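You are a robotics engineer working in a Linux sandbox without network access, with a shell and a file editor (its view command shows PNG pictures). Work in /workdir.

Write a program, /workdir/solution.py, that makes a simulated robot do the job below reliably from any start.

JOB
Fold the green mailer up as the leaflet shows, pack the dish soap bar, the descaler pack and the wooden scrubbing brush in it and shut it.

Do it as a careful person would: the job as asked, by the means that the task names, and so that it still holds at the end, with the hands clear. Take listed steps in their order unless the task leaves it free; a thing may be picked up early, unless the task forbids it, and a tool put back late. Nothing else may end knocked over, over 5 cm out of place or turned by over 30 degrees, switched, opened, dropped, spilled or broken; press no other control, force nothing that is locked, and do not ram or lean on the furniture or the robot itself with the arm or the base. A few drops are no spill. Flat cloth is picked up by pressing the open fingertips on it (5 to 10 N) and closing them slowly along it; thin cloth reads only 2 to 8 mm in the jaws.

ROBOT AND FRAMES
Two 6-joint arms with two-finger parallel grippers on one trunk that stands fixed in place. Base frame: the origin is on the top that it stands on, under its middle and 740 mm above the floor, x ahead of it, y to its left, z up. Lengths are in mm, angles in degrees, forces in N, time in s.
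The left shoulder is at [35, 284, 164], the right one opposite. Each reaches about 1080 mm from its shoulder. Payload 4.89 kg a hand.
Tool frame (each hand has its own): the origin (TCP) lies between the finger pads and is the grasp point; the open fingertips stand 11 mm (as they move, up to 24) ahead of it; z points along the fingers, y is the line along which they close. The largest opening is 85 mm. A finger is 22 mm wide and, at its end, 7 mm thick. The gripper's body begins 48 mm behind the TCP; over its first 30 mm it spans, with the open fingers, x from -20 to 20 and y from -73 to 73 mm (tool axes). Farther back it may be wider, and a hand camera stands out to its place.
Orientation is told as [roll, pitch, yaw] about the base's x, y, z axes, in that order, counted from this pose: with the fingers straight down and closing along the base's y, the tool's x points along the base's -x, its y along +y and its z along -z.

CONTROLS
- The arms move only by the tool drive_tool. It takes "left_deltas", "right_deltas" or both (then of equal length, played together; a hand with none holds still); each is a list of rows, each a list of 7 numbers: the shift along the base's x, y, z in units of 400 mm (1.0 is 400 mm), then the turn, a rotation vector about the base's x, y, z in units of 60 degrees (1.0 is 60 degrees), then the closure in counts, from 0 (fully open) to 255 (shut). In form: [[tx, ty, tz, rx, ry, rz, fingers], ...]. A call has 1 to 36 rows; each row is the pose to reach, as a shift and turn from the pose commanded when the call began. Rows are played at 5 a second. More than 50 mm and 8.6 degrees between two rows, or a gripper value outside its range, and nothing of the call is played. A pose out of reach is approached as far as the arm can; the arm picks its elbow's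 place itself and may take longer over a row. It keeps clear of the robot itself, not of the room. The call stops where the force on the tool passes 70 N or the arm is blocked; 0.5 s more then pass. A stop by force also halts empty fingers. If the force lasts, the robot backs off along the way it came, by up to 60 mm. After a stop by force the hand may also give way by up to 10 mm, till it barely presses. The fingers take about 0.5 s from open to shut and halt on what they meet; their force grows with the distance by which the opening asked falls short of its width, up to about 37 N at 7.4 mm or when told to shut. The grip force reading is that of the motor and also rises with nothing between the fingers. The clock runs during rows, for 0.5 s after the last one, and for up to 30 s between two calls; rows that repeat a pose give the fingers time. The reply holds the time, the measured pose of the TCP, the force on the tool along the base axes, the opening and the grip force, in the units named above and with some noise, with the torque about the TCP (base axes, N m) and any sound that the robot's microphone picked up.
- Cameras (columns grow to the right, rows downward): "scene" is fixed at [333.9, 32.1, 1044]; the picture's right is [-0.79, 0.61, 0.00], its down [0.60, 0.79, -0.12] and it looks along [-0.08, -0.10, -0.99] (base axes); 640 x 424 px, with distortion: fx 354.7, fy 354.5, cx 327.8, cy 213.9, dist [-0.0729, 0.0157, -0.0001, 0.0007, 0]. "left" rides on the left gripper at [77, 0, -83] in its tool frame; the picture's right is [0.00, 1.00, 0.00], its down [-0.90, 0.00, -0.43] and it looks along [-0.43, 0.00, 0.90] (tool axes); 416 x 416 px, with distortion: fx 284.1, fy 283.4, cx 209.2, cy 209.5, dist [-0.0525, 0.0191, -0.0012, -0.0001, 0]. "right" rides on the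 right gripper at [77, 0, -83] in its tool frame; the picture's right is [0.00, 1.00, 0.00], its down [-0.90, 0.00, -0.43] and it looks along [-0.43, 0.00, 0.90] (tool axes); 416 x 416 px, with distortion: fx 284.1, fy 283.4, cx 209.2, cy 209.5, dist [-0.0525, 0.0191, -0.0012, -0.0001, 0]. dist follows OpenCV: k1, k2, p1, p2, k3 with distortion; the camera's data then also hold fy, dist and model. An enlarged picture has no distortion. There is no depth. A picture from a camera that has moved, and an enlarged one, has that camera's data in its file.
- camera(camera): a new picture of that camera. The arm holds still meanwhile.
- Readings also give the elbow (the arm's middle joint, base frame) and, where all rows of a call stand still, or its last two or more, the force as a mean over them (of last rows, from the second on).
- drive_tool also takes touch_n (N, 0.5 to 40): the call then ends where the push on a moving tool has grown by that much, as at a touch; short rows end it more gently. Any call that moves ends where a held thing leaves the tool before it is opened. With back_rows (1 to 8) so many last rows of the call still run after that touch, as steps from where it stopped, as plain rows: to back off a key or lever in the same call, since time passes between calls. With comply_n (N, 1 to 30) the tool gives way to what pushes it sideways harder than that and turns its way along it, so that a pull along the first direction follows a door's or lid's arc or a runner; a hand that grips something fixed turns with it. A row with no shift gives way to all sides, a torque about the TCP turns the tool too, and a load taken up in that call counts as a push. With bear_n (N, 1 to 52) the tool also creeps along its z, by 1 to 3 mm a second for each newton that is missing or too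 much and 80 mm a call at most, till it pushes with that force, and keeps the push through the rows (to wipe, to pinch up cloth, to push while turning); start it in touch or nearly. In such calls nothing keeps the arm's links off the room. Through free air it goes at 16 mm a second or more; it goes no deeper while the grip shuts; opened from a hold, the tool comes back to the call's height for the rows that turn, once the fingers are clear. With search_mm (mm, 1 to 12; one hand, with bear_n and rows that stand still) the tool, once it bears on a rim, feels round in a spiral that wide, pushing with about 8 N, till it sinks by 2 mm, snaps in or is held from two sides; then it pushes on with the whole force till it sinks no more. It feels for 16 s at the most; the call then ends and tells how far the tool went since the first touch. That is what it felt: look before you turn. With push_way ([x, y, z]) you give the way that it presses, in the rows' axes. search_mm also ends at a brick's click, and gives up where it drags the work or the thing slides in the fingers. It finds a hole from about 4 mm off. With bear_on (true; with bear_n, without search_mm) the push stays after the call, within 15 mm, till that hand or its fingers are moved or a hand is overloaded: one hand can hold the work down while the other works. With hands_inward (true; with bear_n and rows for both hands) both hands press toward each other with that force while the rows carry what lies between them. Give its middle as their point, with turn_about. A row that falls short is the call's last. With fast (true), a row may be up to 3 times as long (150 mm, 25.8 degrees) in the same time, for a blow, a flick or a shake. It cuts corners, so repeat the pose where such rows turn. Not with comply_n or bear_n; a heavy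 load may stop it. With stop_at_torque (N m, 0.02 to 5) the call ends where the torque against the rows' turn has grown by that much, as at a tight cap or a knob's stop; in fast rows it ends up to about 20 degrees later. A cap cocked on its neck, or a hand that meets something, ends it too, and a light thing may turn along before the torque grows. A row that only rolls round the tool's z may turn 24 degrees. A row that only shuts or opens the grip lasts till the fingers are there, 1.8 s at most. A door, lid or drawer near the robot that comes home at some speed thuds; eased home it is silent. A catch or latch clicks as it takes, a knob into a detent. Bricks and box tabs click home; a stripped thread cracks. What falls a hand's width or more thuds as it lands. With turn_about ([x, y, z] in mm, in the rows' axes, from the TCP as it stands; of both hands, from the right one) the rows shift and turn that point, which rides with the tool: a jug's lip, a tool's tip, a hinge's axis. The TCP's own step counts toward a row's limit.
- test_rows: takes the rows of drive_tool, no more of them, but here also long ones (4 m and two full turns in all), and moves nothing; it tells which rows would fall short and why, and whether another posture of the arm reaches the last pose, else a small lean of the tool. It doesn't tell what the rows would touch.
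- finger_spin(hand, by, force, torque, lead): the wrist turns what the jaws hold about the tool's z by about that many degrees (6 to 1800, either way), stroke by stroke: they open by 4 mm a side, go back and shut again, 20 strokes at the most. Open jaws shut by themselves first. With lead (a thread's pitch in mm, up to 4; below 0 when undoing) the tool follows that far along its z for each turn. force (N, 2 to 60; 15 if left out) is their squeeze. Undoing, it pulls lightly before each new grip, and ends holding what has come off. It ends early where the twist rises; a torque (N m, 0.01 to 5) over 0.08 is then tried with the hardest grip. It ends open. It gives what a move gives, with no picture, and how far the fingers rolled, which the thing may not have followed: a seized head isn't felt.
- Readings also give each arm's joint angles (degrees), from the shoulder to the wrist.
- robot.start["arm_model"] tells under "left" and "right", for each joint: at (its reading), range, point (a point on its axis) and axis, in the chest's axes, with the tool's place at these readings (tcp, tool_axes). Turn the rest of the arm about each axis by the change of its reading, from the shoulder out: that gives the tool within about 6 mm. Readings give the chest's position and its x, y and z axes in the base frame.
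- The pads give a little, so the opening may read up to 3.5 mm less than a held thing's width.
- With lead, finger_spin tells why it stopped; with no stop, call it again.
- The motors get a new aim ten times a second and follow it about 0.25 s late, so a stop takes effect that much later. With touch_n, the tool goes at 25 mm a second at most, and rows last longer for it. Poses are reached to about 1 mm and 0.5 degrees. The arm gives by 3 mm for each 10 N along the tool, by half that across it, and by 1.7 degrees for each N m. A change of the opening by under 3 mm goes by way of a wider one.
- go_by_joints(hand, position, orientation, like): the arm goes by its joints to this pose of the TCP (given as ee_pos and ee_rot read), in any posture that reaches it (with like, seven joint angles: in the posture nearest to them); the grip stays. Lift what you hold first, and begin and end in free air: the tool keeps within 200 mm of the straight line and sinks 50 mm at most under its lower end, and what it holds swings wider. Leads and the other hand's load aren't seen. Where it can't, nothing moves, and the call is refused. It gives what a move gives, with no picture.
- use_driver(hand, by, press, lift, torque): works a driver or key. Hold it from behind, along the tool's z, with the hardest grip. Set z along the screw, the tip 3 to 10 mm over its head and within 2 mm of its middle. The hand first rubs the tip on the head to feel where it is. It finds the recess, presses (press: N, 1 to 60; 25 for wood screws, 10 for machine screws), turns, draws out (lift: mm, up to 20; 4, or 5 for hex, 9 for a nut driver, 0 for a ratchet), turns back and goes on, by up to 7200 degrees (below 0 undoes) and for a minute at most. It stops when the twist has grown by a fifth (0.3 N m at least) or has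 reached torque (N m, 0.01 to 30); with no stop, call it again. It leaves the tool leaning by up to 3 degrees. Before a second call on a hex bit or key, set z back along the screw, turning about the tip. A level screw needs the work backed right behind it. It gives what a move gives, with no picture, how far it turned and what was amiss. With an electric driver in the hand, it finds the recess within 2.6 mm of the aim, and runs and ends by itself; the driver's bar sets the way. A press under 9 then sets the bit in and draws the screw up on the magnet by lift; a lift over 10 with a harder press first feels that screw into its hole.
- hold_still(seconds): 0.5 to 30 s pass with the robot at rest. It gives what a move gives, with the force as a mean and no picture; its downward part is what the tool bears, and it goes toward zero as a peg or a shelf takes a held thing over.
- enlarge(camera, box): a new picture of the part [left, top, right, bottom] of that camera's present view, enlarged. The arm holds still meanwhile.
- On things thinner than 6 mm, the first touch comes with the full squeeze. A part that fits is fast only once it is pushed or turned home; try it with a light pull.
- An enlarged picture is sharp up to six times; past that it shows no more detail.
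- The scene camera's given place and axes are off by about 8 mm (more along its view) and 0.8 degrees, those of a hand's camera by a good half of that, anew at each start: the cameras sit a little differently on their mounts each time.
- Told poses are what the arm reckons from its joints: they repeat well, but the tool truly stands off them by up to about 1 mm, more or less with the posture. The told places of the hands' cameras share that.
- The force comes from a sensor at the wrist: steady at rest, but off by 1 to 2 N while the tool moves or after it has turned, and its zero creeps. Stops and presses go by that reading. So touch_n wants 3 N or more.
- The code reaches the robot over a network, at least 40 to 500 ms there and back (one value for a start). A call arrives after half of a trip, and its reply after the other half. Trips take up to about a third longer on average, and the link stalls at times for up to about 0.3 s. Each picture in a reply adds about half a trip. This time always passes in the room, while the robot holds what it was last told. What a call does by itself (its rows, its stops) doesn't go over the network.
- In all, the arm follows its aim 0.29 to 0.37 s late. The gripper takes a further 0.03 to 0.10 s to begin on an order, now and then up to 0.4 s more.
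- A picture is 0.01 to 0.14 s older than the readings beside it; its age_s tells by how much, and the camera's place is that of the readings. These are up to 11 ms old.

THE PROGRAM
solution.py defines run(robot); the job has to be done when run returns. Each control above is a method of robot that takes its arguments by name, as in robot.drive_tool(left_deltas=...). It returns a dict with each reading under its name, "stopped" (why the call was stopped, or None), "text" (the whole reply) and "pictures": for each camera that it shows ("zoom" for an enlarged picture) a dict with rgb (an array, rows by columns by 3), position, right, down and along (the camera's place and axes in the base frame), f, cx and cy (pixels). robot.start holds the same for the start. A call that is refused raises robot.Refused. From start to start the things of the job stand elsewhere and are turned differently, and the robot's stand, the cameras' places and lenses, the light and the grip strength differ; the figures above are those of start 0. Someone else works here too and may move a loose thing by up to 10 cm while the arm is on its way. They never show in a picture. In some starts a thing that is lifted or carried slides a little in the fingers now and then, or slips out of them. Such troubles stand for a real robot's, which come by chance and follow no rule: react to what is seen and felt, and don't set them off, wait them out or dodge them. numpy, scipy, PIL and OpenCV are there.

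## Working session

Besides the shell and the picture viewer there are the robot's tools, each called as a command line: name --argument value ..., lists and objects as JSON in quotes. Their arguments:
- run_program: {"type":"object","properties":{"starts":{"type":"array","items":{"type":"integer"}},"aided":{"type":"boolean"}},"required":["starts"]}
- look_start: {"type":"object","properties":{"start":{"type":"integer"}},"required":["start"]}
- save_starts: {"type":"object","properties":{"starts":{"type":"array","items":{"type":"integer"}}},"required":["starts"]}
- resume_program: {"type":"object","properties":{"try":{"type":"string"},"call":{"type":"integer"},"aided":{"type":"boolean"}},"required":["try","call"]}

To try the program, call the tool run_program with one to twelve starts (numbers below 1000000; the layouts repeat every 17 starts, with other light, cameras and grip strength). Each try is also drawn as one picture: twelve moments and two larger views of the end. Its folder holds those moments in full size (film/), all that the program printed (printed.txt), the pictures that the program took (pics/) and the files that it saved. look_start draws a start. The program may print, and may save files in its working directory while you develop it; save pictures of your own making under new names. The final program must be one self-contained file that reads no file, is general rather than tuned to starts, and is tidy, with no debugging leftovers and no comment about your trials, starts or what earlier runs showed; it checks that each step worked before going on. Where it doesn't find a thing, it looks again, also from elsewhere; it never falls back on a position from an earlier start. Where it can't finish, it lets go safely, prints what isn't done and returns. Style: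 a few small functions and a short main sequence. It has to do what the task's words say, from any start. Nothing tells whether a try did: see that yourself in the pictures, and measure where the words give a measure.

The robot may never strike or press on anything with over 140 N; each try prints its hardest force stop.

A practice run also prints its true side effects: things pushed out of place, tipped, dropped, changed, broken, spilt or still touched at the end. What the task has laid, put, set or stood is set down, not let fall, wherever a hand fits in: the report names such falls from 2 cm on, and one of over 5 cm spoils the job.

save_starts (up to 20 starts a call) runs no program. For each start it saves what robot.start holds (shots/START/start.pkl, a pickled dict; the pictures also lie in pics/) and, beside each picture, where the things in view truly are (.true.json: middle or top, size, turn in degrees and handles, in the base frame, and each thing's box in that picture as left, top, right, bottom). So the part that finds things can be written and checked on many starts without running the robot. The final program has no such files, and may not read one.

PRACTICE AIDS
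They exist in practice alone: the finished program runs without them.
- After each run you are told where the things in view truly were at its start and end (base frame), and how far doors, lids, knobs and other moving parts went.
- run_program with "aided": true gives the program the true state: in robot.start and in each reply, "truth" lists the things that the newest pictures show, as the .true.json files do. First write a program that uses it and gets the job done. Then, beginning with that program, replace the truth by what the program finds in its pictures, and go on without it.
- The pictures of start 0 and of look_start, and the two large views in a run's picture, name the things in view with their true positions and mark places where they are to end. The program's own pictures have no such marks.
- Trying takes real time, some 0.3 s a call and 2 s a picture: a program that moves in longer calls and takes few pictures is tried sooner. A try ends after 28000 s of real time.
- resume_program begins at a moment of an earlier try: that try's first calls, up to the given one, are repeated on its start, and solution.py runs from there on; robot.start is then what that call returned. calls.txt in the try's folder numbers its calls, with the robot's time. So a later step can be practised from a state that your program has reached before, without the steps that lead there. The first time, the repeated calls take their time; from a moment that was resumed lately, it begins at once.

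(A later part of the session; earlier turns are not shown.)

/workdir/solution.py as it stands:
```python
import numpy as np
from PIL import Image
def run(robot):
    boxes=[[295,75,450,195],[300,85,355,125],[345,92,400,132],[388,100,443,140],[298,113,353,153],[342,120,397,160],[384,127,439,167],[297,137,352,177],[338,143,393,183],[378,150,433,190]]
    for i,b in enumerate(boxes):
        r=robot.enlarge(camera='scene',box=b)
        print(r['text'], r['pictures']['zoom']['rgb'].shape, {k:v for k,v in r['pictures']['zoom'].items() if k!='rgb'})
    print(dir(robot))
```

run_program --starts '[15]' --aided true

```text
start 15: the program ran to its end; ended at 2 s after 10 calls; force stops 0; side effects: none; picture: runs/002_start15/film.png
truly, at the start (base frame, mm): green mailer middle [146.0, 243.0, 2.0], turned -110.0 degrees; dish soap bar middle [98.0, -180.0, 18.0], turned -133.0 degrees; green mailer inside top [150.0, 242.0, 3.0], turned -110.0 degrees; descaler pack middle [197.0, -285.0, 18.0], turned -138.0 degrees; wooden scrubbing brush middle [148.0, -233.0, 19.0], turned -139.0 degrees; mailer leaflet middle [551.0, -4.0, 133.0], turned -87.0 degrees; green mailer tuck flap middle [395.0, 153.0, 2.0], turned to -0.0 degrees (shut 90.0, open 0.0); green mailer left lid wing middle [353.0, 285.0, 2.0], turned to 0.0 degrees (shut 90.0, open 0.0)
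truly, at the end (base frame, mm): green mailer middle [146.0, 243.0, 2.0], turned -110.0 degrees; dish soap bar middle [98.0, -180.0, 18.0], turned -133.0 degrees; green mailer inside top [150.0, 242.0, 3.0], turned -110.0 degrees; descaler pack middle [197.0, -285.0, 18.0], turned -138.0 degrees; wooden scrubbing brush middle [148.0, -233.0, 19.0], turned -139.0 degrees; mailer leaflet middle [551.0, -4.0, 133.0], turned -87.0 degrees; green mailer tuck flap middle [395.0, 153.0, 2.0], turned to -0.0 degrees (shut 90.0, open 0.0); green mailer left lid wing middle [353.0, 285.0, 2.0], turned to 0.0 degrees (shut 90.0, open 0.0)
truly, parts that move: green mailer tuck flap turns from 90 (shut) to 0 (open) degrees: -0 at the start, -0 to -0 on the way, -0 at the end; green mailer left lid wing turns from 90 (shut) to 0 (open) degrees: 0 at the start, 0 to 0 on the way, 0 at the end
y of its own (422, 640, 3) {'position': array([ -37.6,  -71.2, 1060.5]), 'right': array([ 0.3374, -0.9414,  0.    ]), 'down': array([-0.8991, -0.3222, -0.2964]), 'along': array([ 0.279 ,  0.1   , -0.9551]), 'f': 3165.8, 'cx': -580.7, 'cy': 1175.7, 'age_s': 0.09}
10.37 times; it has an f, cx and cy of its own (422, 640, 3) {'position': array([ -37.6,  -71.2, 1060.5]), 'right': array([ 0.3374, -0.9414,  0.    ]), 'down': array([-0.8991, -0.3222, -0.2964]), 'along': array([ 0.279 ,  0.1   , -0.9551]), 'f': 3243.0, 'cx': 344.2, 'cy': 1056.4, 'age_s': 0.101}
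10.35 times; it has an f, cx and cy of its own (422, 640, 3) {'position': array([ -37.6,  -71.2, 1060.5]), 'right': array([ 0.3374, -0.9414,  0.    ]), 'down': array([-0.8991, -0.3222, -0.2964]), 'along': array([ 0.279 ,  0.1   , -0.9551]), 'f': 3235.8, 'cx': -115.1, 'cy': 982.1, 'age_s': 0.092}
10.28 times; it has an f, cx and cy of its own (422, 640, 3) {'position': array([ -37.6,  -71.2, 1060.5]), 'right': array([ 0.3374, -0.9414,  0.    ]), 'down': array([-0.8991, -0.3222, -0.2964]), 'along': array([ 0.279 ,  0.1   , -0.9551]), 'f': 3214.5, 'cx': -549.5, 'cy': 906.9, 'age_s': 0.092}
10.44 times; it has an f, cx and cy of its own (422, 640, 3) {'position': array([ -37.6,  -71.2, 1060.5]), 'right': array([ 0.3374, -0.9414,  0.    ]), 'down': array([-0.8991, -0.3222, -0.2964]), 'along': array([ 0.279 ,  0.1   , -0.9551]), 'f': 3264.7, 'cx': 354.8, 'cy': 807.9, 'age_s': 0.083}
10.44 times; it has an f, cx and cy of its own (422, 640, 3) {'position': array([ -37.6,  -71.2, 1060.5]), 'right': array([ 0.3374, -0.9414,  0.    ]), 'down': array([-0.8991, -0.3222, -0.2964]), 'along': array([ 0.279 ,  0.1   , -0.9551]), 'f': 3264.7, 'cx': -76.1, 'cy': 745.7, 'age_s': 0.084}
10.37 times; it has an f, cx and cy of its own (422, 640, 3) {'position': array([ -37.6,  -71.2, 1060.5]), 'right': array([ 0.3374, -0.9414,  0.    ]), 'down': array([-0.8991, -0.3222, -0.2964]), 'along': array([ 0.279 ,  0.1   , -0.9551]), 'f': 3243.0, 'cx': -492.1, 'cy': 670.5, 'age_s': 0.085}
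['Refused', '__class__', '__delattr__', '__dict__', '__dir__', '__doc__', '__eq__', '__firstlineno__', '__format__', '__ge__', '__getattr__', '__getattribute__', '__getstate__', '__gt__', '__hash__', '__init__', '__init_subclass__', '__le__', '__lt__', '__module__', '__ne__', '__new__', '__reduce__', '__reduce_ex__', '__repr__', '__setattr__', '__sizeof__', '__static_attributes__', '__str__', '__subclasshook__', '__weakref__', '_answer', '_n', 'start']
```

```bash
cd /workdir; ls -R runs; cat runs/002_start15/calls.txt; python3 -c "
from PIL import Image
import glob
f=sorted(glob.glob('runs/002_start15/pics/*zoom*.png'))
print(f)
W=Image.new('RGB',(640*3,424*3))
for j,n in enumerate(f[1:]): W.paste(Image.open(n),(640*(j%3),424*(j//3)))
W.save('dev/leaf.png')
Image.open(f[0]).resize((1280,844)).save('dev/leaf0.png')
"
```

```text
runs:
002_start15

runs/002_start15:
calls.txt
film
film.png
pics
printed.txt
solution.py

runs/002_start15/film:
00_0s.png
01_0s.png
02_0s.png
03_0s.png
04_0s.png
05_0s.png
06_2s.png
07_2s.png
08_2s.png
09_2s.png
10_2s.png
11_2s.png

runs/002_start15/pics:
000_left.json
000_left.png
000_right.json
000_right.png
000_scene.json
000_scene.png
001_zoom.json
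001_zoom.png
002_zoom.json
002_zoom.png
003_zoom.json
003_zoom.png
004_zoom.json
004_zoom.png
005_zoom.json
005_zoom.png
006_zoom.json
006_zoom.png
007_zoom.json
007_zoom.png
008_zoom.json
008_zoom.png
009_zoom.json
009_zoom.png
010_zoom.json
010_zoom.png
1 0.1 s enlarge
2 0.3 s enlarge
3 0.5 s enlarge
4 0.7 s enlarge
5 0.9 s enlarge
6 1.1 s enlarge
7 1.3 s enlarge
8 1.5 s enlarge
9 1.7 s enlarge
10 1.9 s enlarge
['runs/002_start15/pics/001_zoom.png', 'runs/002_start15/pics/002_zoom.png', 'runs/002_start15/pics/003_zoom.png', 'runs/002_start15/pics/004_zoom.png', 'runs/002_start15/pics/005_zoom.png', 'runs/002_start15/pics/006_zoom.png', 'runs/002_start15/pics/007_zoom.png', 'runs/002_start15/pics/008_zoom.png', 'runs/002_start15/pics/009_zoom.png', 'runs/002_start15/pics/010_zoom.png']
```

View /workdir/dev/leaf.png

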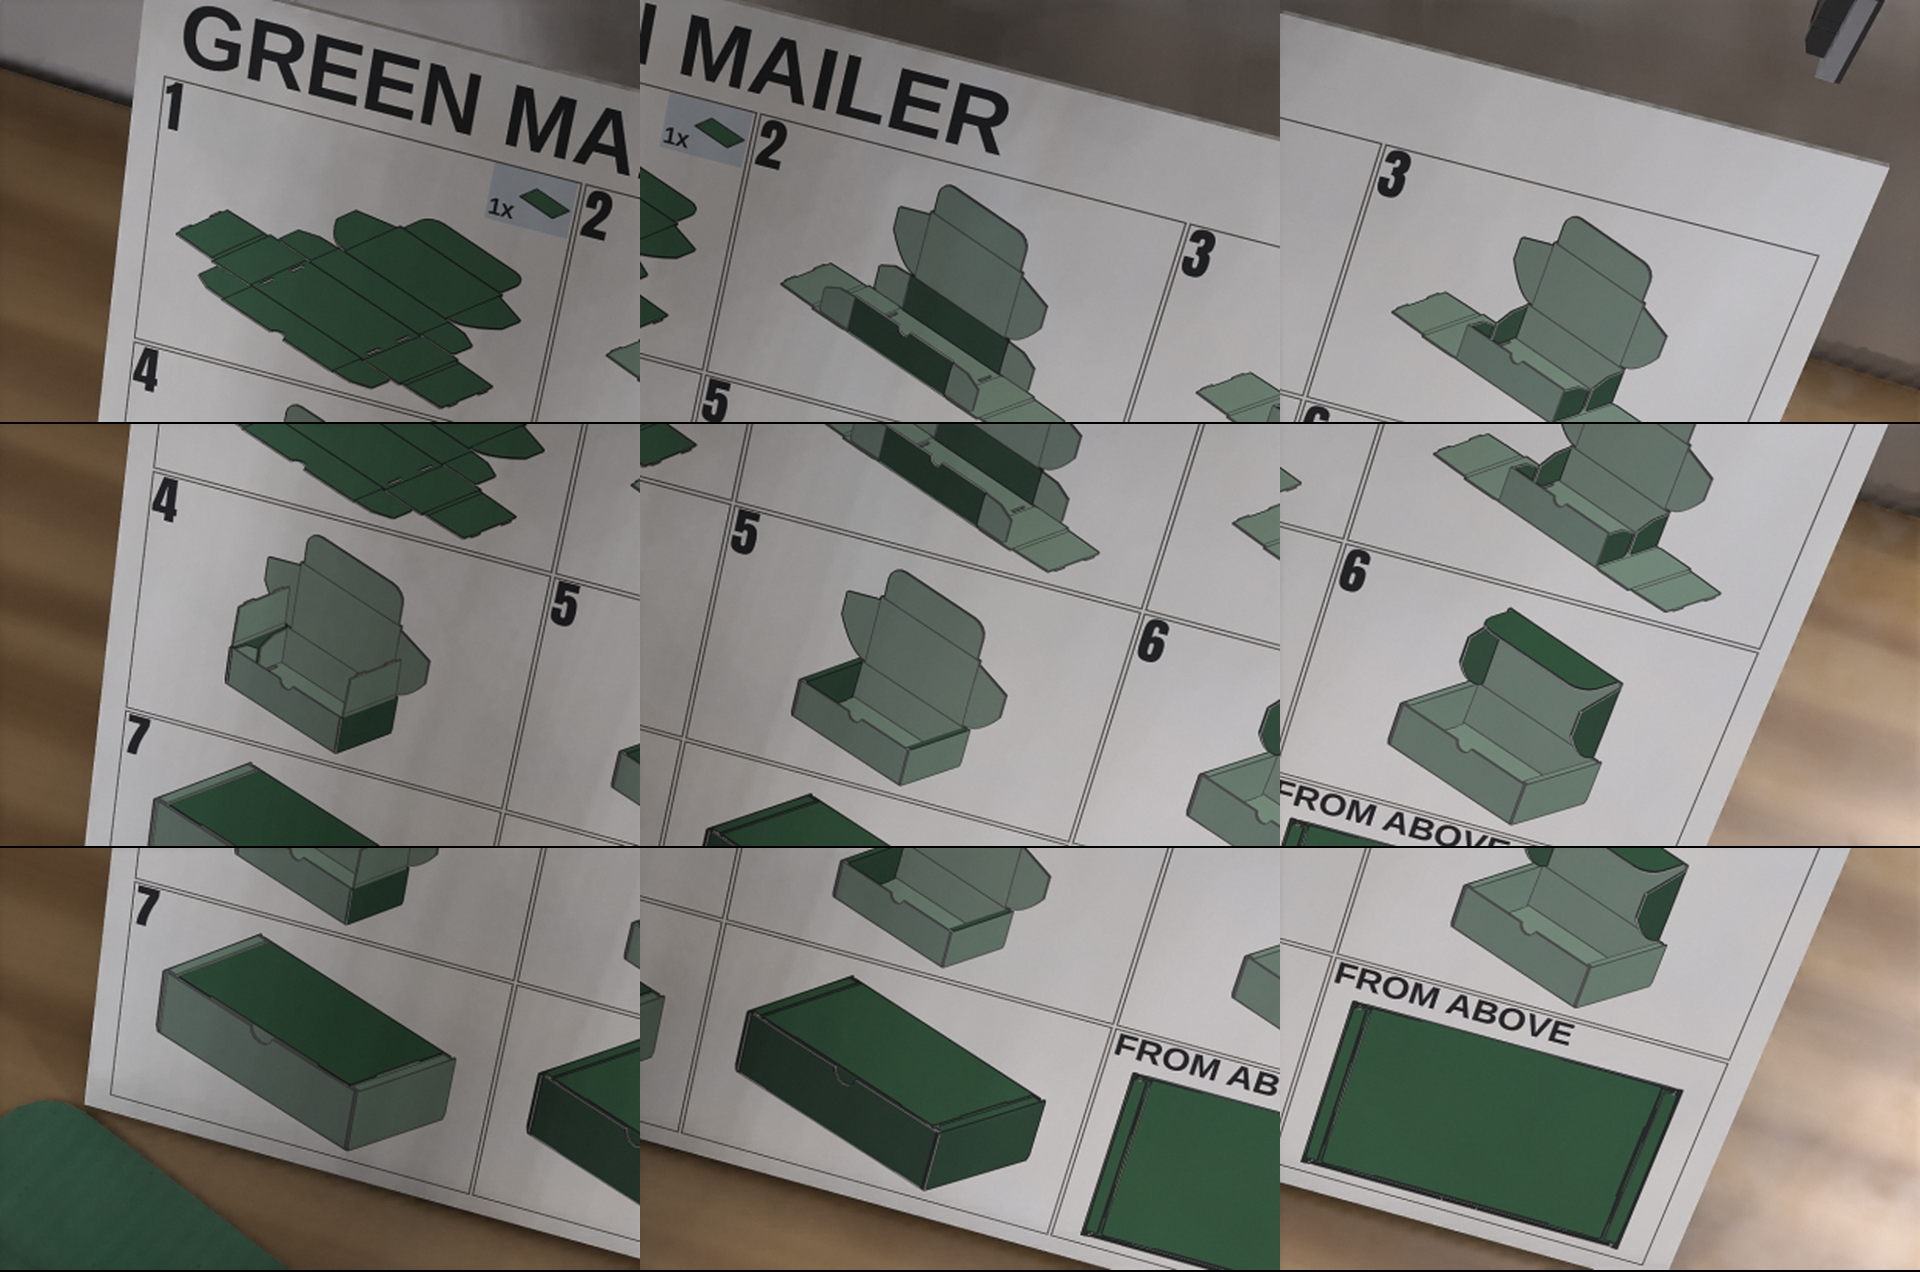

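View /workdir/runs/002_start15/film.png

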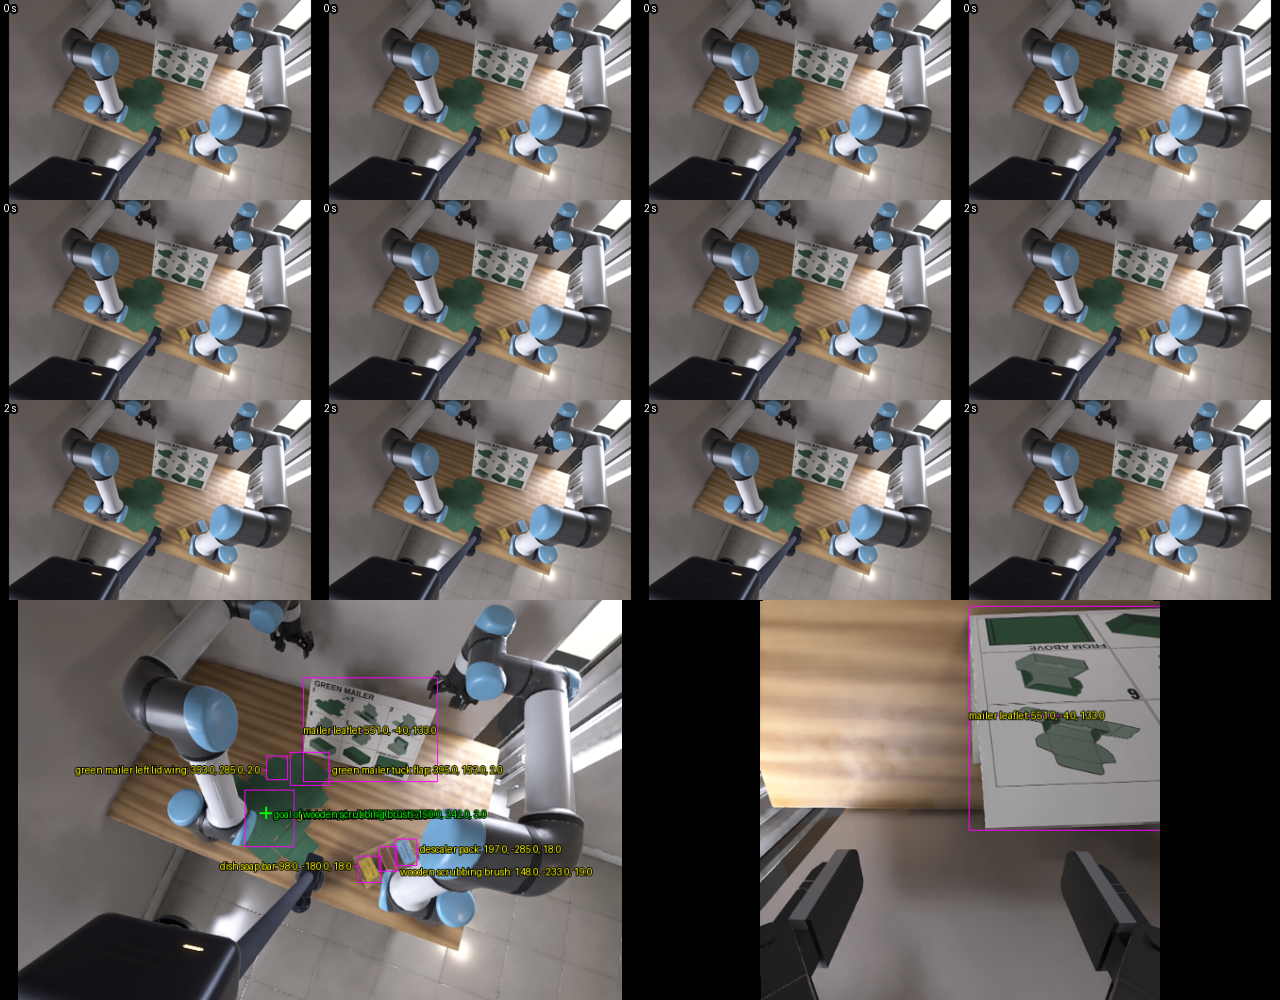

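```bash
cd /workdir; cat > dev/util.py <<'E'
import numpy as np, cv2, json, pickle
from PIL import Image
def project(p, P):
    P=np.asarray(P,float)-np.asarray(p['position'])
    z=P@np.asarray(p['along']); x=P@np.asarray(p['right'])/z; y=P@np.asarray(p['down'])/z
    if p.get('dist') is not None:
        k1,k2,p1,p2,k3=p['dist']; r=x*x+y*y; g=1+k1*r+k2*r*r+k3*r**3
        x,y=x*g+2*p1*x*y+p2*(r+2*x*x), y*g+p1*(r+2*y*y)+2*p2*x*y
    return np.stack([p['f']*x+p['cx'], p.get('fy',p['f'])*y+p['cy']],-1)
def topview(p, x0,x1,y0,y1,s=1.,z=0):
    # rows: x decreasing; cols: y decreasing
    X,Y=np.meshgrid(np.arange(x1,x0,-s),np.arange(y1,y0,-s),indexing='ij')
    uv=project(p,np.stack([X,Y,0*X+z],-1)).astype(np.float32)
    return cv2.remap(p['rgb'],uv[...,0],uv[...,1],cv2.INTER_CUBIC)
def loadpic(f):
    p=json.load(open(f[:-4]+'.json')); p['rgb']=np.array(Image.open(f).convert('RGB'))
    for k in ['position','right','down','along']: p[k]=np.array(p[k])
    return p
def start(i): return pickle.load(open(f'/workdir/shots/{i}/start.pkl','rb'))
def truth(i):
    T={}
    for c in ['scene','left','right']:
        for t in json.load(open(f'/workdir/shots/{i}/pics/000_{c}.true.json'))['things']: T[t['name']]=t
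    return T
def sheet(ims,n,fn,size=None):
    ims=[Image.fromarray(i) if isinstance(i,np.ndarray) else (Image.open(i) if isinstance(i,str) else i) for i in ims]
    if size: ims=[i.resize((int(i.width*size/i.height),size),Image.LANCZOS) for i in ims]
    w=max(i.width for i in ims);h=max(i.height for i in ims)
    W=Image.new('RGB',(w*n,h*((len(ims)+n-1)//n)))
    for j,im in enumerate(ims): W.paste(im,(w*(j%n),h*(j//n)))
    W.save(fn)
E
cd dev; python3 -c "
from util import *
ims=[]
for i in range(17):
    s=start(i); t=topview(s['pictures']['scene'],-400,700,-650,650,3.4).copy()
    for x in range(-400,700,200): cv2.line(t,(0,int((700-x)/3.4)),(999,int((700-x)/3.4)),(255,255,255) if x else (255,0,0),1)
    for y in range(-600,650,200): cv2.line(t,(int((650-y)/3.4),0),(int((650-y)/3.4),999),(255,255,255) if y else (255,0,0),1)
    cv2.putText(t,str(i),(5,25),0,1,(255,255,0),2)
    ims.append(t)
sheet(ims,5,'tops.png')
"
```

```text
(no output)
```

View /workdir/dev/tops.png

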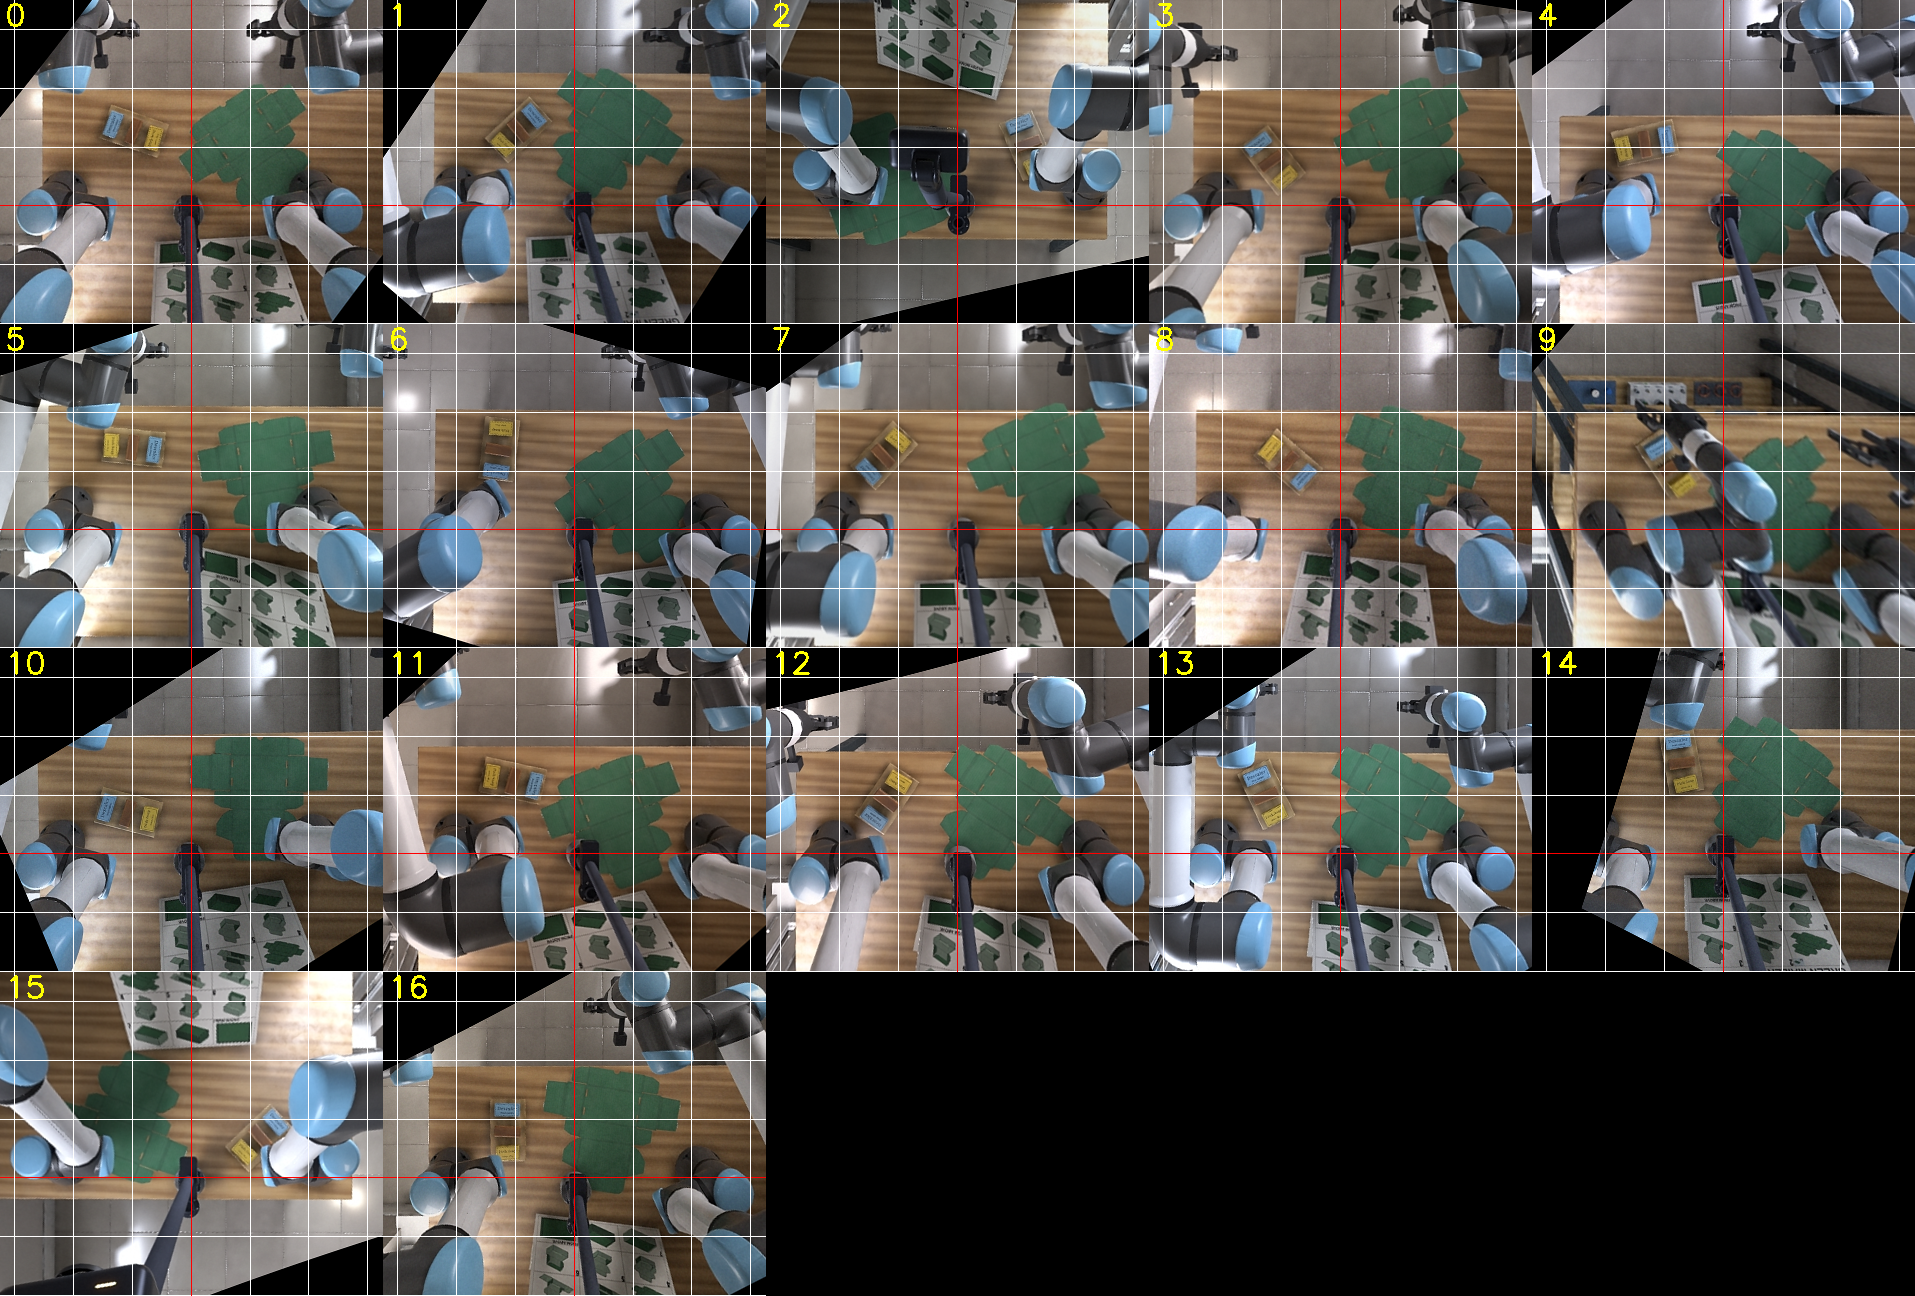

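```bash
cd /workdir; cat > dev/lib0.py <<'E'
import numpy as np, json, time
from scipy.spatial.transform import Rotation as Rot
DOWN=np.diag([-1.,1,-1])
def rot(axis,deg):
    a=np.asarray(axis,float); return Rot.from_rotvec(a/np.linalg.norm(a)*np.radians(deg)).as_matrix()
X,Y,Z=np.eye(3)
class Rig:
    def __init__(s,robot):
        s.r=robot; s.last=robot.start; s.cmd={}; s.grip={}; s.T={}; s.n=0
        for h in ('left','right'):
            s.sync(h); s.grip[h]=float(np.clip((85-s.last[h+'_finger_gap'])*3,0,255))
            if s.grip[h]>248: s.grip[h]=255
        s.note(robot.start)
    def note(s,r):
        for t in r.get('truth') or []: s.T[t['name'].replace('green mailer ','')]=t
        return r
    def meas(s,h):
        return np.array(s.last[h+'_ee_pos'],float), Rot.from_euler('xyz',s.last[h+'_ee_rot'],degrees=True).as_matrix()@DOWN
    def sync(s,h): s.cmd[h]=s.meas(h)
    def path(s,h,way,step,turn):
        p,R=s.cmd[h]; g=s.grip[h]; out=[]
        for w in way:
            q=p if w[0] is None else np.asarray(w[0],float); S=R if len(w)<2 or w[1] is None else w[1]; k=g if len(w)<3 else w[2]
            rv=Rot.from_matrix(S@R.T).as_rotvec()
            n=max(1,int(np.ceil(max(np.linalg.norm(q-p)/step,np.degrees(np.linalg.norm(rv))/turn)-1e-6)))
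            for i in range(1,n+1): out.append((p+(q-p)*i/n,Rot.from_rotvec(rv*i/n).as_matrix()@R,g+(k-g)*i/n))
            p,R,g=q,S,k
        return out
    def go(s,left=None,right=None,step=40,turn=8,**kw):
        P={h:s.path(h,w,step,turn) for h,w in (('left',left),('right',right)) if w}
        n=max(map(len,P.values()))
        for h in P: P[h]+= [P[h][-1]]*(n-len(P[h]))
        for i in range(0,n,36):
            a={}
            for h in P:
                p,R=s.cmd[h]
                a[h+'_deltas']=[[*map(float,(q-p)/400),*map(float,np.degrees(Rot.from_matrix(S@R.T).as_rotvec())/60),float(g)] for q,S,g in P[h][i:i+36]]
            s.last=r=s.note(s.r.drive_tool(**a,**kw)); s.n+=1
            for h in P:
                q,S,g=P[h][i:i+36][-1]; s.cmd[h]=(q,S); s.grip[h]=g
                m,M=s.meas(h)
                print(f"#{s.n} t={r['time']} {h} at {m} err {np.round(m-q,1)} rot {np.degrees(Rot.from_matrix(M@S.T).magnitude()):.1f} F {r[h+'_contact_force']} gap {r[h+'_finger_gap']}")
            ex=[l for l in r['text'].split('\n') if not l.startswith(('left_','right_','time','chest'))]
            if ex: print('    ',ex)
            if r['stopped']:
                print('   STOP',r['stopped'])
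                for h in P: s.sync(h)
                break
        return r
    def cam(s,c):
        s.n+=1; r=s.note(s.r.camera(camera=c)); s.show(r,c); return r
    def zoom(s,c,box):
        s.n+=1; r=s.note(s.r.enlarge(camera=c,box=box)); s.show(r,c); return r
    def show(s,r,c):
        print(f'#{s.n} {c}:',{t['name'].replace('green mailer ',''):t.get('now',(t.get('centre'),t.get('yaw'),t.get('tilt'))) for t in r.get('truth') or [] if 'green' in t['name'] and 'inside' not in t['name']})
    def wait(s,t):
        s.n+=1; s.last=s.r.hold_still(seconds=t); return s.last
E
cat > dev/e1.py <<'E'
def run(robot):
    g=Rig(robot)
    r=g.go(right=[([300,-128,260],rot(Y,20)@DOWN)])
    print(r.keys(), r['pictures'].keys(), r['text'])
    g.cam('right')
    r=g.go(right=[([260,-128,150],rot(Y,25.5)@DOWN,255)])
    g.cam('right')
    r=g.go(right=[([260,-128,330],rot(Y,25.5)@DOWN,0)])
    g.cam('right')
    for b in [[40,40,220,220],[190,40,370,220],[40,190,220,370],[190,190,370,370]]: g.zoom('right',b)
    json.dump(g.T,open('truth16.json','w'))
    # left camera views the right gripper
    g.go(right=[([450,-100,150],DOWN)],left=[([450,150,200],rot(X,-64.5)@rot(Z,-90)@DOWN)])
    g.cam('left')
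    g.go(right=[([450,-100,150],rot(Z,90)@DOWN)])
    g.cam('left')
    g.go(right=[(None,None,128)])
    g.cam('left')
    g.go(right=[(None,None,255)])
    g.cam('left')
    g.cam('scene')
E
cat dev/lib0.py dev/e1.py > solution.py
```

```text
(no output)
```

run_program --starts '[16]' --aided true

```text
start 16: the program ran to its end; ended at 23 s after 19 calls; force stops 0; side effects: none; picture: runs/003_start16/film.png
truly, at the start (base frame, mm): green mailer middle [273.0, -128.0, 2.0], turned 81.0 degrees; dish soap bar middle [120.0, 227.0, 18.0], turned -86.0 degrees; green mailer inside top [269.0, -127.0, 3.0], turned 81.0 degrees; descaler pack middle [264.0, 228.0, 18.0], turned -91.0 degrees; wooden scrubbing brush middle [192.0, 227.0, 19.0], turned -92.0 degrees; green mailer right front ear middle [380.0, -22.0, 2.0], turned to -0.0 degrees (shut 90.0, open 0.0); green mailer front wall middle [362.0, -142.0, 2.0], turned to 0.0 degrees (shut 90.0, open 0.0); green mailer right outer wall middle [293.0, 1.0, 2.0], turned to -0.0 degrees (shut 90.0, open 0.0); green mailer right wall top middle [299.0, 35.0, 2.0], turned to 0.0 degrees (shut 90.0, open 0.0); green mailer right inner wall middle [304.0, 69.0, 2.0], turned to 0.0 degrees (shut 90.0, open 0.0); green mailer left front ear middle [342.0, -262.0, 2.0], turned to -0.0 degrees (shut 90.0, open 0.0)
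truly, at the end (base frame, mm): green mailer middle [273.0, -128.0, 2.0], turned 81.0 degrees; dish soap bar middle [120.0, 227.0, 18.0], turned -86.0 degrees; green mailer inside top [269.0, -127.0, 3.0], turned 81.0 degrees; descaler pack middle [264.0, 228.0, 18.0], turned -91.0 degrees; wooden scrubbing brush middle [192.0, 227.0, 19.0], turned -92.0 degrees; green mailer front wall middle [362.0, -142.0, 2.0], turned to 0.0 degrees (shut 90.0, open 0.0); green mailer right front ear middle [380.0, -22.0, 2.0], turned to -0.0 degrees (shut 90.0, open 0.0); green mailer right outer wall middle [293.0, 1.0, 2.0], turned to -0.0 degrees (shut 90.0, open 0.0); green mailer left front ear middle [342.0, -262.0, 2.0], turned to -0.0 degrees (shut 90.0, open 0.0); green mailer right wall top middle [299.0, 35.0, 2.0], turned to 0.0 degrees (shut 90.0, open 0.0); green mailer right inner wall middle [304.0, 69.0, 2.0], turned to 0.0 degrees (shut 90.0, open 0.0); green mailer left outer wall middle [253.0, -256.0, 2.0], turned to -0.0 degrees (shut 90.0, open 0.0); green mailer back wall middle [183.0, -114.0, 2.0], turned to -0.0 degrees (shut 90.0, open 0.0); green mailer right back ear middle [204.0, 6.0, 2.0], turned to 0.0 degrees (shut 90.0, open 0.0); green mailer left wall top middle [247.0, -291.0, 2.0], turned to 0.0 degrees (shut 90.0, open 0.0); bread board middle [192.0, 227.0, 5.0], turned -89.0 degrees
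truly, parts that move: green mailer right front ear turns from 90 (shut) to 0 (open) degrees: -0 at the start, -0 to -0 on the way, -0 at the end; green mailer front wall turns from 90 (shut) to 0 (open) degrees: 0 at the start, 0 to 0 on the way, 0 at the end; green mailer right outer wall turns from 90 (shut) to 0 (open) degrees: -0 at the start, -0 to -0 on the way, -0 at the end; green mailer right wall top turns from 90 (shut) to 0 (open) degrees: 0 at the start, 0 to 0 on the way, 0 at the end; green mailer right inner wall turns from 90 (shut) to 0 (open) degrees: 0 at the start, 0 to 0 on the way, 0 at the end; green mailer left front ear turns from 90 (shut) to 0 (open) degrees: -0 at the start, -0 to -0 on the way, -0 at the end; green mailer back wall turns from 90 (shut) to 0 (open) degrees: -0 at the start, -0 to -0 on the way, -0 at the end; green mailer left outer wall turns from 90 (shut) to 0 (open) degrees: -0 at the start, -0 to -0 on the way, -0 at the end
l': -0.0, 'right outer wall': -0.0, 'left back ear': 0.0, 'right back ear': 0.0, 'left front ear': -0.0, 'right front ear': -0.0, 'left wall top': 0.0, 'lid': -0.0, 'right wall top': 0.0}
#11 t=13.4 left at [450.4 150.4 200.2] err [0.4 0.4 0.2] rot 0.3 F [6.6, -0.4, -1.5] gap 85.0
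#11 t=13.4 right at [ 450.2 -100.5  150. ] err [ 0.2 -0.5  0. ] rot 0.2 F [-0.7, -0.1, 0.1] gap 85.0
     ["left joints allow a turn about the tool's z of: [50.0, -290.0]", "right joints allow a turn about the tool's z of: [150.0, -200.0]"]
#12 left: {'green mailer': ([273.0, -128.0, 2.0], 81.0, 0), 'front wall': 0.0, 'right front ear': -0.0, 'right outer wall': -0.0, 'left front ear': -0.0, 'right wall top': 0.0, 'right inner wall': 0.0, 'left outer wall': -0.0, 'back wall': -0.0, 'right back ear': 0.0, 'left wall top': 0.0}
#13 t=17.3 right at [ 450.3 -100.3  149.9] err [ 0.3 -0.3 -0.1] rot 0.0 F [4.4, -1.1, 0.4] gap 85.0
     ["right joints allow a turn about the tool's z of: [240.0, -110.0]"]
#14 left: {'green mailer': ([273.0, -128.0, 2.0], 81.0, 0), 'front wall': 0.0, 'right front ear': -0.0, 'right outer wall': -0.0, 'left front ear': -0.0, 'right wall top': 0.0, 'right inner wall': 0.0, 'left outer wall': -0.0, 'back wall': -0.0, 'right back ear': 0.0, 'left wall top': 0.0}
#15 t=19.5 right at [ 450.3 -100.3  149.9] err [ 0.3 -0.3 -0.1] rot 0.1 F [4.4, -1.1, 0.3] gap 42.9
     ["right joints allow a turn about the tool's z of: [240.0, -110.0]"]
#16 left: {'green mailer': ([273.0, -128.0, 2.0], 81.0, 0), 'front wall': 0.0, 'right front ear': -0.0, 'right outer wall': -0.0, 'left front ear': -0.0, 'right wall top': 0.0, 'right inner wall': 0.0, 'left outer wall': -0.0, 'back wall': -0.0, 'right back ear': 0.0, 'left wall top': 0.0}
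#17 t=21.4 right at [ 450.3 -100.3  149.9] err [ 0.3 -0.3 -0.1] rot 0.1 F [4.5, -1.2, 0.2] gap 0.0
     ["right joints allow a turn about the tool's z of: [240.0, -110.0]"]
#18 left: {'green mailer': ([273.0, -128.0, 2.0], 81.0, 0), 'front wall': 0.0, 'right front ear': -0.0, 'right outer wall': -0.0, 'left front ear': -0.0, 'right wall top': 0.0, 'right inner wall': 0.0, 'left outer wall': -0.0, 'back wall': -0.0, 'right back ear': 0.0, 'left wall top': 0.0}
#19 scene: {'green mailer': ([273.0, -128.0, 2.0], 81.0, 0), 'front wall': 0.0, 'right front ear': -0.0, 'right outer wall': -0.0, 'left front ear': -0.0, 'right wall top': 0.0, 'right inner wall': 0.0, 'left outer wall': -0.0, 'back wall': -0.0, 'right back ear': 0.0, 'left wall top': 0.0}
```

```bash
cd /workdir; d=$(ls -d runs/* | tail -1); cat $d/printed.txt; ls $d $d/pics
```

```text
#1 t=2.2 right at [ 300.1 -127.7  259.4] err [ 0.1  0.3 -0.6] rot 0.3 F [0.6, -0.2, 0.0] gap 85.0
     ["right joints allow a turn about the tool's z of: [150.0, -190.0]"]
dict_keys(['stopped', 'text', 'time', 'left_ee_pos', 'left_ee_rot', 'left_contact_force', 'left_ft_torque', 'left_finger_gap', 'left_grasp_force', 'left_joint angles', 'left_elbow', 'right_ee_pos', 'right_ee_rot', 'right_contact_force', 'right_ft_torque', 'right_finger_gap', 'right_grasp_force', 'right_joint angles', 'right_elbow', "right joints allow a turn about the tool's z of", 'chest position', 'chest axes', 'truth', 'pictures']) dict_keys([]) time: 2.2
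left_ee_pos: [541.1, 377.8, 247.5]
left_ee_rot: [0.0, 0.0, 0.0]
left_contact_force: [0.0, -0.3, 0.3]
left_ft_torque: [0.05, -0.02, 0.01]
left_finger_gap: 85.0
left_grasp_force: 0.0
left_joint angles: [-11.1, -2.0, 0.0, 106.7, 104.7, 90.0, -11.1]
left_elbow: [46.9, 410.1, 588.8]
right_ee_pos: [300.1, -127.7, 259.4]
right_ee_rot: [0.1, 19.7, 0.0]
right_contact_force: [0.6, -0.2, 0.0]
right_ft_torque: [0.02, 0.08, -0.03]
right_finger_gap: 85.0
right_grasp_force: 0.0
right_joint angles: [24.2, -9.3, 0.0, 108.8, 81.5, 81.9, 23.0]
right_elbow: [-5.0, -442.1, 583.1]
right joints allow a turn about the tool's z of: [150.0, -190.0]
chest position: [0.1, -0.1, 164.0]
chest axes: [[1.0, -0.0001, 0.0], [0.0001, 1.0, 0.0], [0.0, 0.0, 1.0]]
#2 right: {'green mailer': ([273.0, -128.0, 2.0], 81.0, 0), 'front wall': 0.0, 'back wall': -0.0, 'right outer wall': -0.0, 'right front ear': -0.0, 'left outer wall': -0.0, 'left front ear': -0.0, 'right wall top': 0.0, 'right back ear': 0.0, 'left back ear': 0.0, 'left wall top': 0.0, 'right inner wall': 0.0}
#3 t=4.4 right at [ 260.  -127.6  150.2] err [0.  0.4 0.2] rot 0.2 F [0.5, -0.3, 0.2] gap 0.0
     ["right joints allow a turn about the tool's z of: [150.0, -190.0]"]
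#4 right: {'green mailer': ([273.0, -128.0, 2.0], 81.0, 0), 'back wall': -0.0, 'front wall': 0.0, 'left outer wall': -0.0, 'right outer wall': -0.0, 'left back ear': 0.0, 'right back ear': 0.0, 'left front ear': -0.0, 'right front ear': -0.0, 'left wall top': 0.0, 'lid': -0.0, 'right wall top': 0.0}
#5 t=6.9 right at [ 259.7 -128.1  329.6] err [-0.3 -0.1 -0.4] rot 0.3 F [0.3, -0.3, -1.0] gap 85.0
     ["right joints allow a turn about the tool's z of: [150.0, -190.0]"]
#6 right: {'green mailer': ([273.0, -128.0, 2.0], 81.0, 0), 'back wall': -0.0, 'front wall': 0.0, 'left outer wall': -0.0, 'right outer wall': -0.0, 'left back ear': 0.0, 'right back ear': 0.0, 'left front ear': -0.0, 'right front ear': -0.0, 'left wall top': 0.0, 'lid': -0.0, 'right wall top': 0.0}
#7 right: {'green mailer': ([273.0, -128.0, 2.0], 81.0, 0), 'back wall': -0.0, 'front wall': 0.0, 'left outer wall': -0.0, 'right outer wall': -0.0, 'left back ear': 0.0, 'right back ear': 0.0, 'left front ear': -0.0, 'right front ear': -0.0, 'left wall top': 0.0, 'lid': -0.0, 'right wall top': 0.0}
#8 right: {'green mailer': ([273.0, -128.0, 2.0], 81.0, 0), 'back wall': -0.0, 'front wall': 0.0, 'left outer wall': -0.0, 'right outer wall': -0.0, 'left back ear': 0.0, 'right back ear': 0.0, 'left front ear': -0.0, 'right front ear': -0.0, 'left wall top': 0.0, 'lid': -0.0, 'right wall top': 0.0}
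#9 right: {'green mailer': ([273.0, -128.0, 2.0], 81.0, 0), 'back wall': -0.0, 'front wall': 0.0, 'left outer wall': -0.0, 'right outer wall': -0.0, 'left back ear': 0.0, 'right back ear': 0.0, 'left front ear': -0.0, 'right front ear': -0.0, 'left wall top': 0.0, 'lid': -0.0, 'right wall top': 0.0}
#10 right: {'green mailer': ([273.0, -128.0, 2.0], 81.0, 0), 'back wall': -0.0, 'front wall': 0.0, 'left outer wall': -0.0, 'right outer wall': -0.0, 'left back ear': 0.0, 'right back ear': 0.0, 'left front ear': -0.0, 'right front ear': -0.0, 'left wall top': 0.0, 'lid': -0.0, 'right wall top': 0.0}
#11 t=13.4 left at [450.4 150.4 200.2] err [0.4 0.4 0.2] rot 0.3 F [6.6, -0.4, -1.5] gap 85.0
#11 t=13.4 right at [ 450.2 -100.5  150. ] err [ 0.2 -0.5  0. ] rot 0.2 F [-0.7, -0.1, 0.1] gap 85.0
     ["left joints allow a turn about the tool's z of: [50.0, -290.0]", "right joints allow a turn about the tool's z of: [150.0, -200.0]"]
#12 left: {'green mailer': ([273.0, -128.0, 2.0], 81.0, 0), 'front wall': 0.0, 'right front ear': -0.0, 'right outer wall': -0.0, 'left front ear': -0.0, 'right wall top': 0.0, 'right inner wall': 0.0, 'left outer wall': -0.0, 'back wall': -0.0, 'right back ear': 0.0, 'left wall top': 0.0}
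#13 t=17.3 right at [ 450.3 -100.3  149.9] err [ 0.3 -0.3 -0.1] rot 0.0 F [4.4, -1.1, 0.4] gap 85.0
     ["right joints allow a turn about the tool's z of: [240.0, -110.0]"]
#14 left: {'green mailer': ([273.0, -128.0, 2.0], 81.0, 0), 'front wall': 0.0, 'right front ear': -0.0, 'right outer wall': -0.0, 'left front ear': -0.0, 'right wall top': 0.0, 'right inner wall': 0.0, 'left outer wall': -0.0, 'back wall': -0.0, 'right back ear': 0.0, 'left wall top': 0.0}
#15 t=19.5 right at [ 450.3 -100.3  149.9] err [ 0.3 -0.3 -0.1] rot 0.1 F [4.4, -1.1, 0.3] gap 42.9
     ["right joints allow a turn about the tool's z of: [240.0, -110.0]"]
#16 left: {'green mailer': ([273.0, -128.0, 2.0], 81.0, 0), 'front wall': 0.0, 'right front ear': -0.0, 'right outer wall': -0.0, 'left front ear': -0.0, 'right wall top': 0.0, 'right inner wall': 0.0, 'left outer wall': -0.0, 'back wall': -0.0, 'right back ear': 0.0, 'left wall top': 0.0}
#17 t=21.4 right at [ 450.3 -100.3  149.9] err [ 0.3 -0.3 -0.1] rot 0.1 F [4.5, -1.2, 0.2] gap 0.0
     ["right joints allow a turn about the tool's z of: [240.0, -110.0]"]
#18 left: {'green mailer': ([273.0, -128.0, 2.0], 81.0, 0), 'front wall': 0.0, 'right front ear': -0.0, 'right outer wall': -0.0, 'left front ear': -0.0, 'right wall top': 0.0, 'right inner wall': 0.0, 'left outer wall': -0.0, 'back wall': -0.0, 'right back ear': 0.0, 'left wall top': 0.0}
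#19 scene: {'green mailer': ([273.0, -128.0, 2.0], 81.0, 0), 'front wall': 0.0, 'right front ear': -0.0, 'right outer wall': -0.0, 'left front ear': -0.0, 'right wall top': 0.0, 'right inner wall': 0.0, 'left outer wall': -0.0, 'back wall': -0.0, 'right back ear': 0.0, 'left wall top': 0.0}
runs/003_start16:
calls.txt
film
film.png
pics
printed.txt
solution.py
truth16.json

runs/003_start16/pics:
000_left.json
000_left.png
000_right.json
000_right.png
000_scene.json
000_scene.png
002_right.json
002_right.png
004_right.json
004_right.png
007_right.json
007_right.png
008_zoom.json
008_zoom.png
009_zoom.json
009_zoom.png
010_zoom.json
010_zoom.png
011_zoom.json
011_zoom.png
014_left.json
014_left.png
016_left.json
016_left.png
019_left.json
019_left.png
021_left.json
021_left.png
022_scene.json
022_scene.png
```

```bash
cd /workdir; d=$(ls -d runs/* | tail -1); cat $d/calls.txt | cut -c1-100 | tr '\n' ';'; cd dev; python3 -c "
from util import *
d='../$d/pics/'
sheet([d+n+'.png' for n in ['007_right','004_right','014_left','016_left','019_left','021_left']],3,'a.png',size=600)
sheet([d+n+'_zoom.png' for n in ['008','009','010','011']],2,'b.png',size=600)
T=json.load(open('../$d/truth16.json'))
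m=T['green mailer']; a=np.radians(81.1); M=np.array([[np.cos(a),np.sin(a),0],[-np.sin(a),np.cos(a),0],[0,0,1]]); c=np.array([273,-127.7,0])
for n,t in T.items():
    if 'pivot' in t: print(n,'pivot',np.round(M@(t['pivot']-c),1),'centre',np.round(M@(t['centre']-c),1),'axis',np.round(M@t['axis'],1),[np.round(M@(h-c)) for h in t.get('handles',[])])
"
```

```text
1 2.2 s drive_tool;2 2.6 s camera;3 4.4 s drive_tool;4 4.7 s camera;5 6.9 s drive_tool;6 7.3 s camera;7 7.8 s enlarge;8 8.3 s enlarge;9 8.9 s enlarge;10 9.4 s enlarge;11 13.4 s drive_tool;12 13.8 s camera;13 17.3 s drive_tool;14 17.7 s camera;15 19.5 s drive_tool;16 19.8 s camera;17 21.4 s drive_tool;18 21.8 s camera;19 22.3 s camera;right front ear pivot [ 95.  -91.4   2. ] centre [121.  -89.4   2. ] axis [-0. -1.  0.] [array([142., -85.,   2.])]
front wall pivot [ -0.2 -58.7   2. ] centre [ -0.4 -90.1   2. ] axis [-1.  0.  0.] []
right outer wall pivot [97.9  0.1  2. ] centre [130.2   0.2   2. ] axis [-0. -1.  0.] []
right wall top pivot [ 1.607e+02 -1.000e-01  2.000e+00] centre [164.8  -0.5   2. ] axis [-0. -1.  0.] []
right inner wall pivot [ 1.677e+02 -1.000e-01  2.000e+00] centre [199.1  -0.2   2. ] axis [-0. -1.  0.] [array([222.,  -1.,   2.])]
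left front ear pivot [-95.4 -90.9   2. ] centre [-122.   -88.9    2. ] axis [0. 1. 0.] [array([-142.,  -85.,    2.])]
back wall pivot [-0.4 58.6  2. ] centre [-0.4 91.   2. ] axis [ 1. -0.  0.] []
left outer wall pivot [-98.4  -0.2   2. ] centre [-1.298e+02 -1.000e-01  2.000e+00] axis [0. 1. 0.] []
right back ear pivot [94.8 90.8  2. ] centre [121.4  88.9   2. ] axis [-0. -1.  0.] [array([142.,  85.,   2.])]
left back ear pivot [-94.6  91.5   2. ] centre [-121.6   89.3    2. ] axis [0. 1. 0.] [array([-142.,   85.,    2.])]
left wall top pivot [-1.612e+02  1.000e-01  2.000e+00] centre [-165.4    0.4    2. ] axis [0. 1. 0.] []
lid pivot [-1.000e-01  1.214e+02  2.000e+00] centre [ -0.  179.2   2. ] axis [ 1. -0.  0.] []
```

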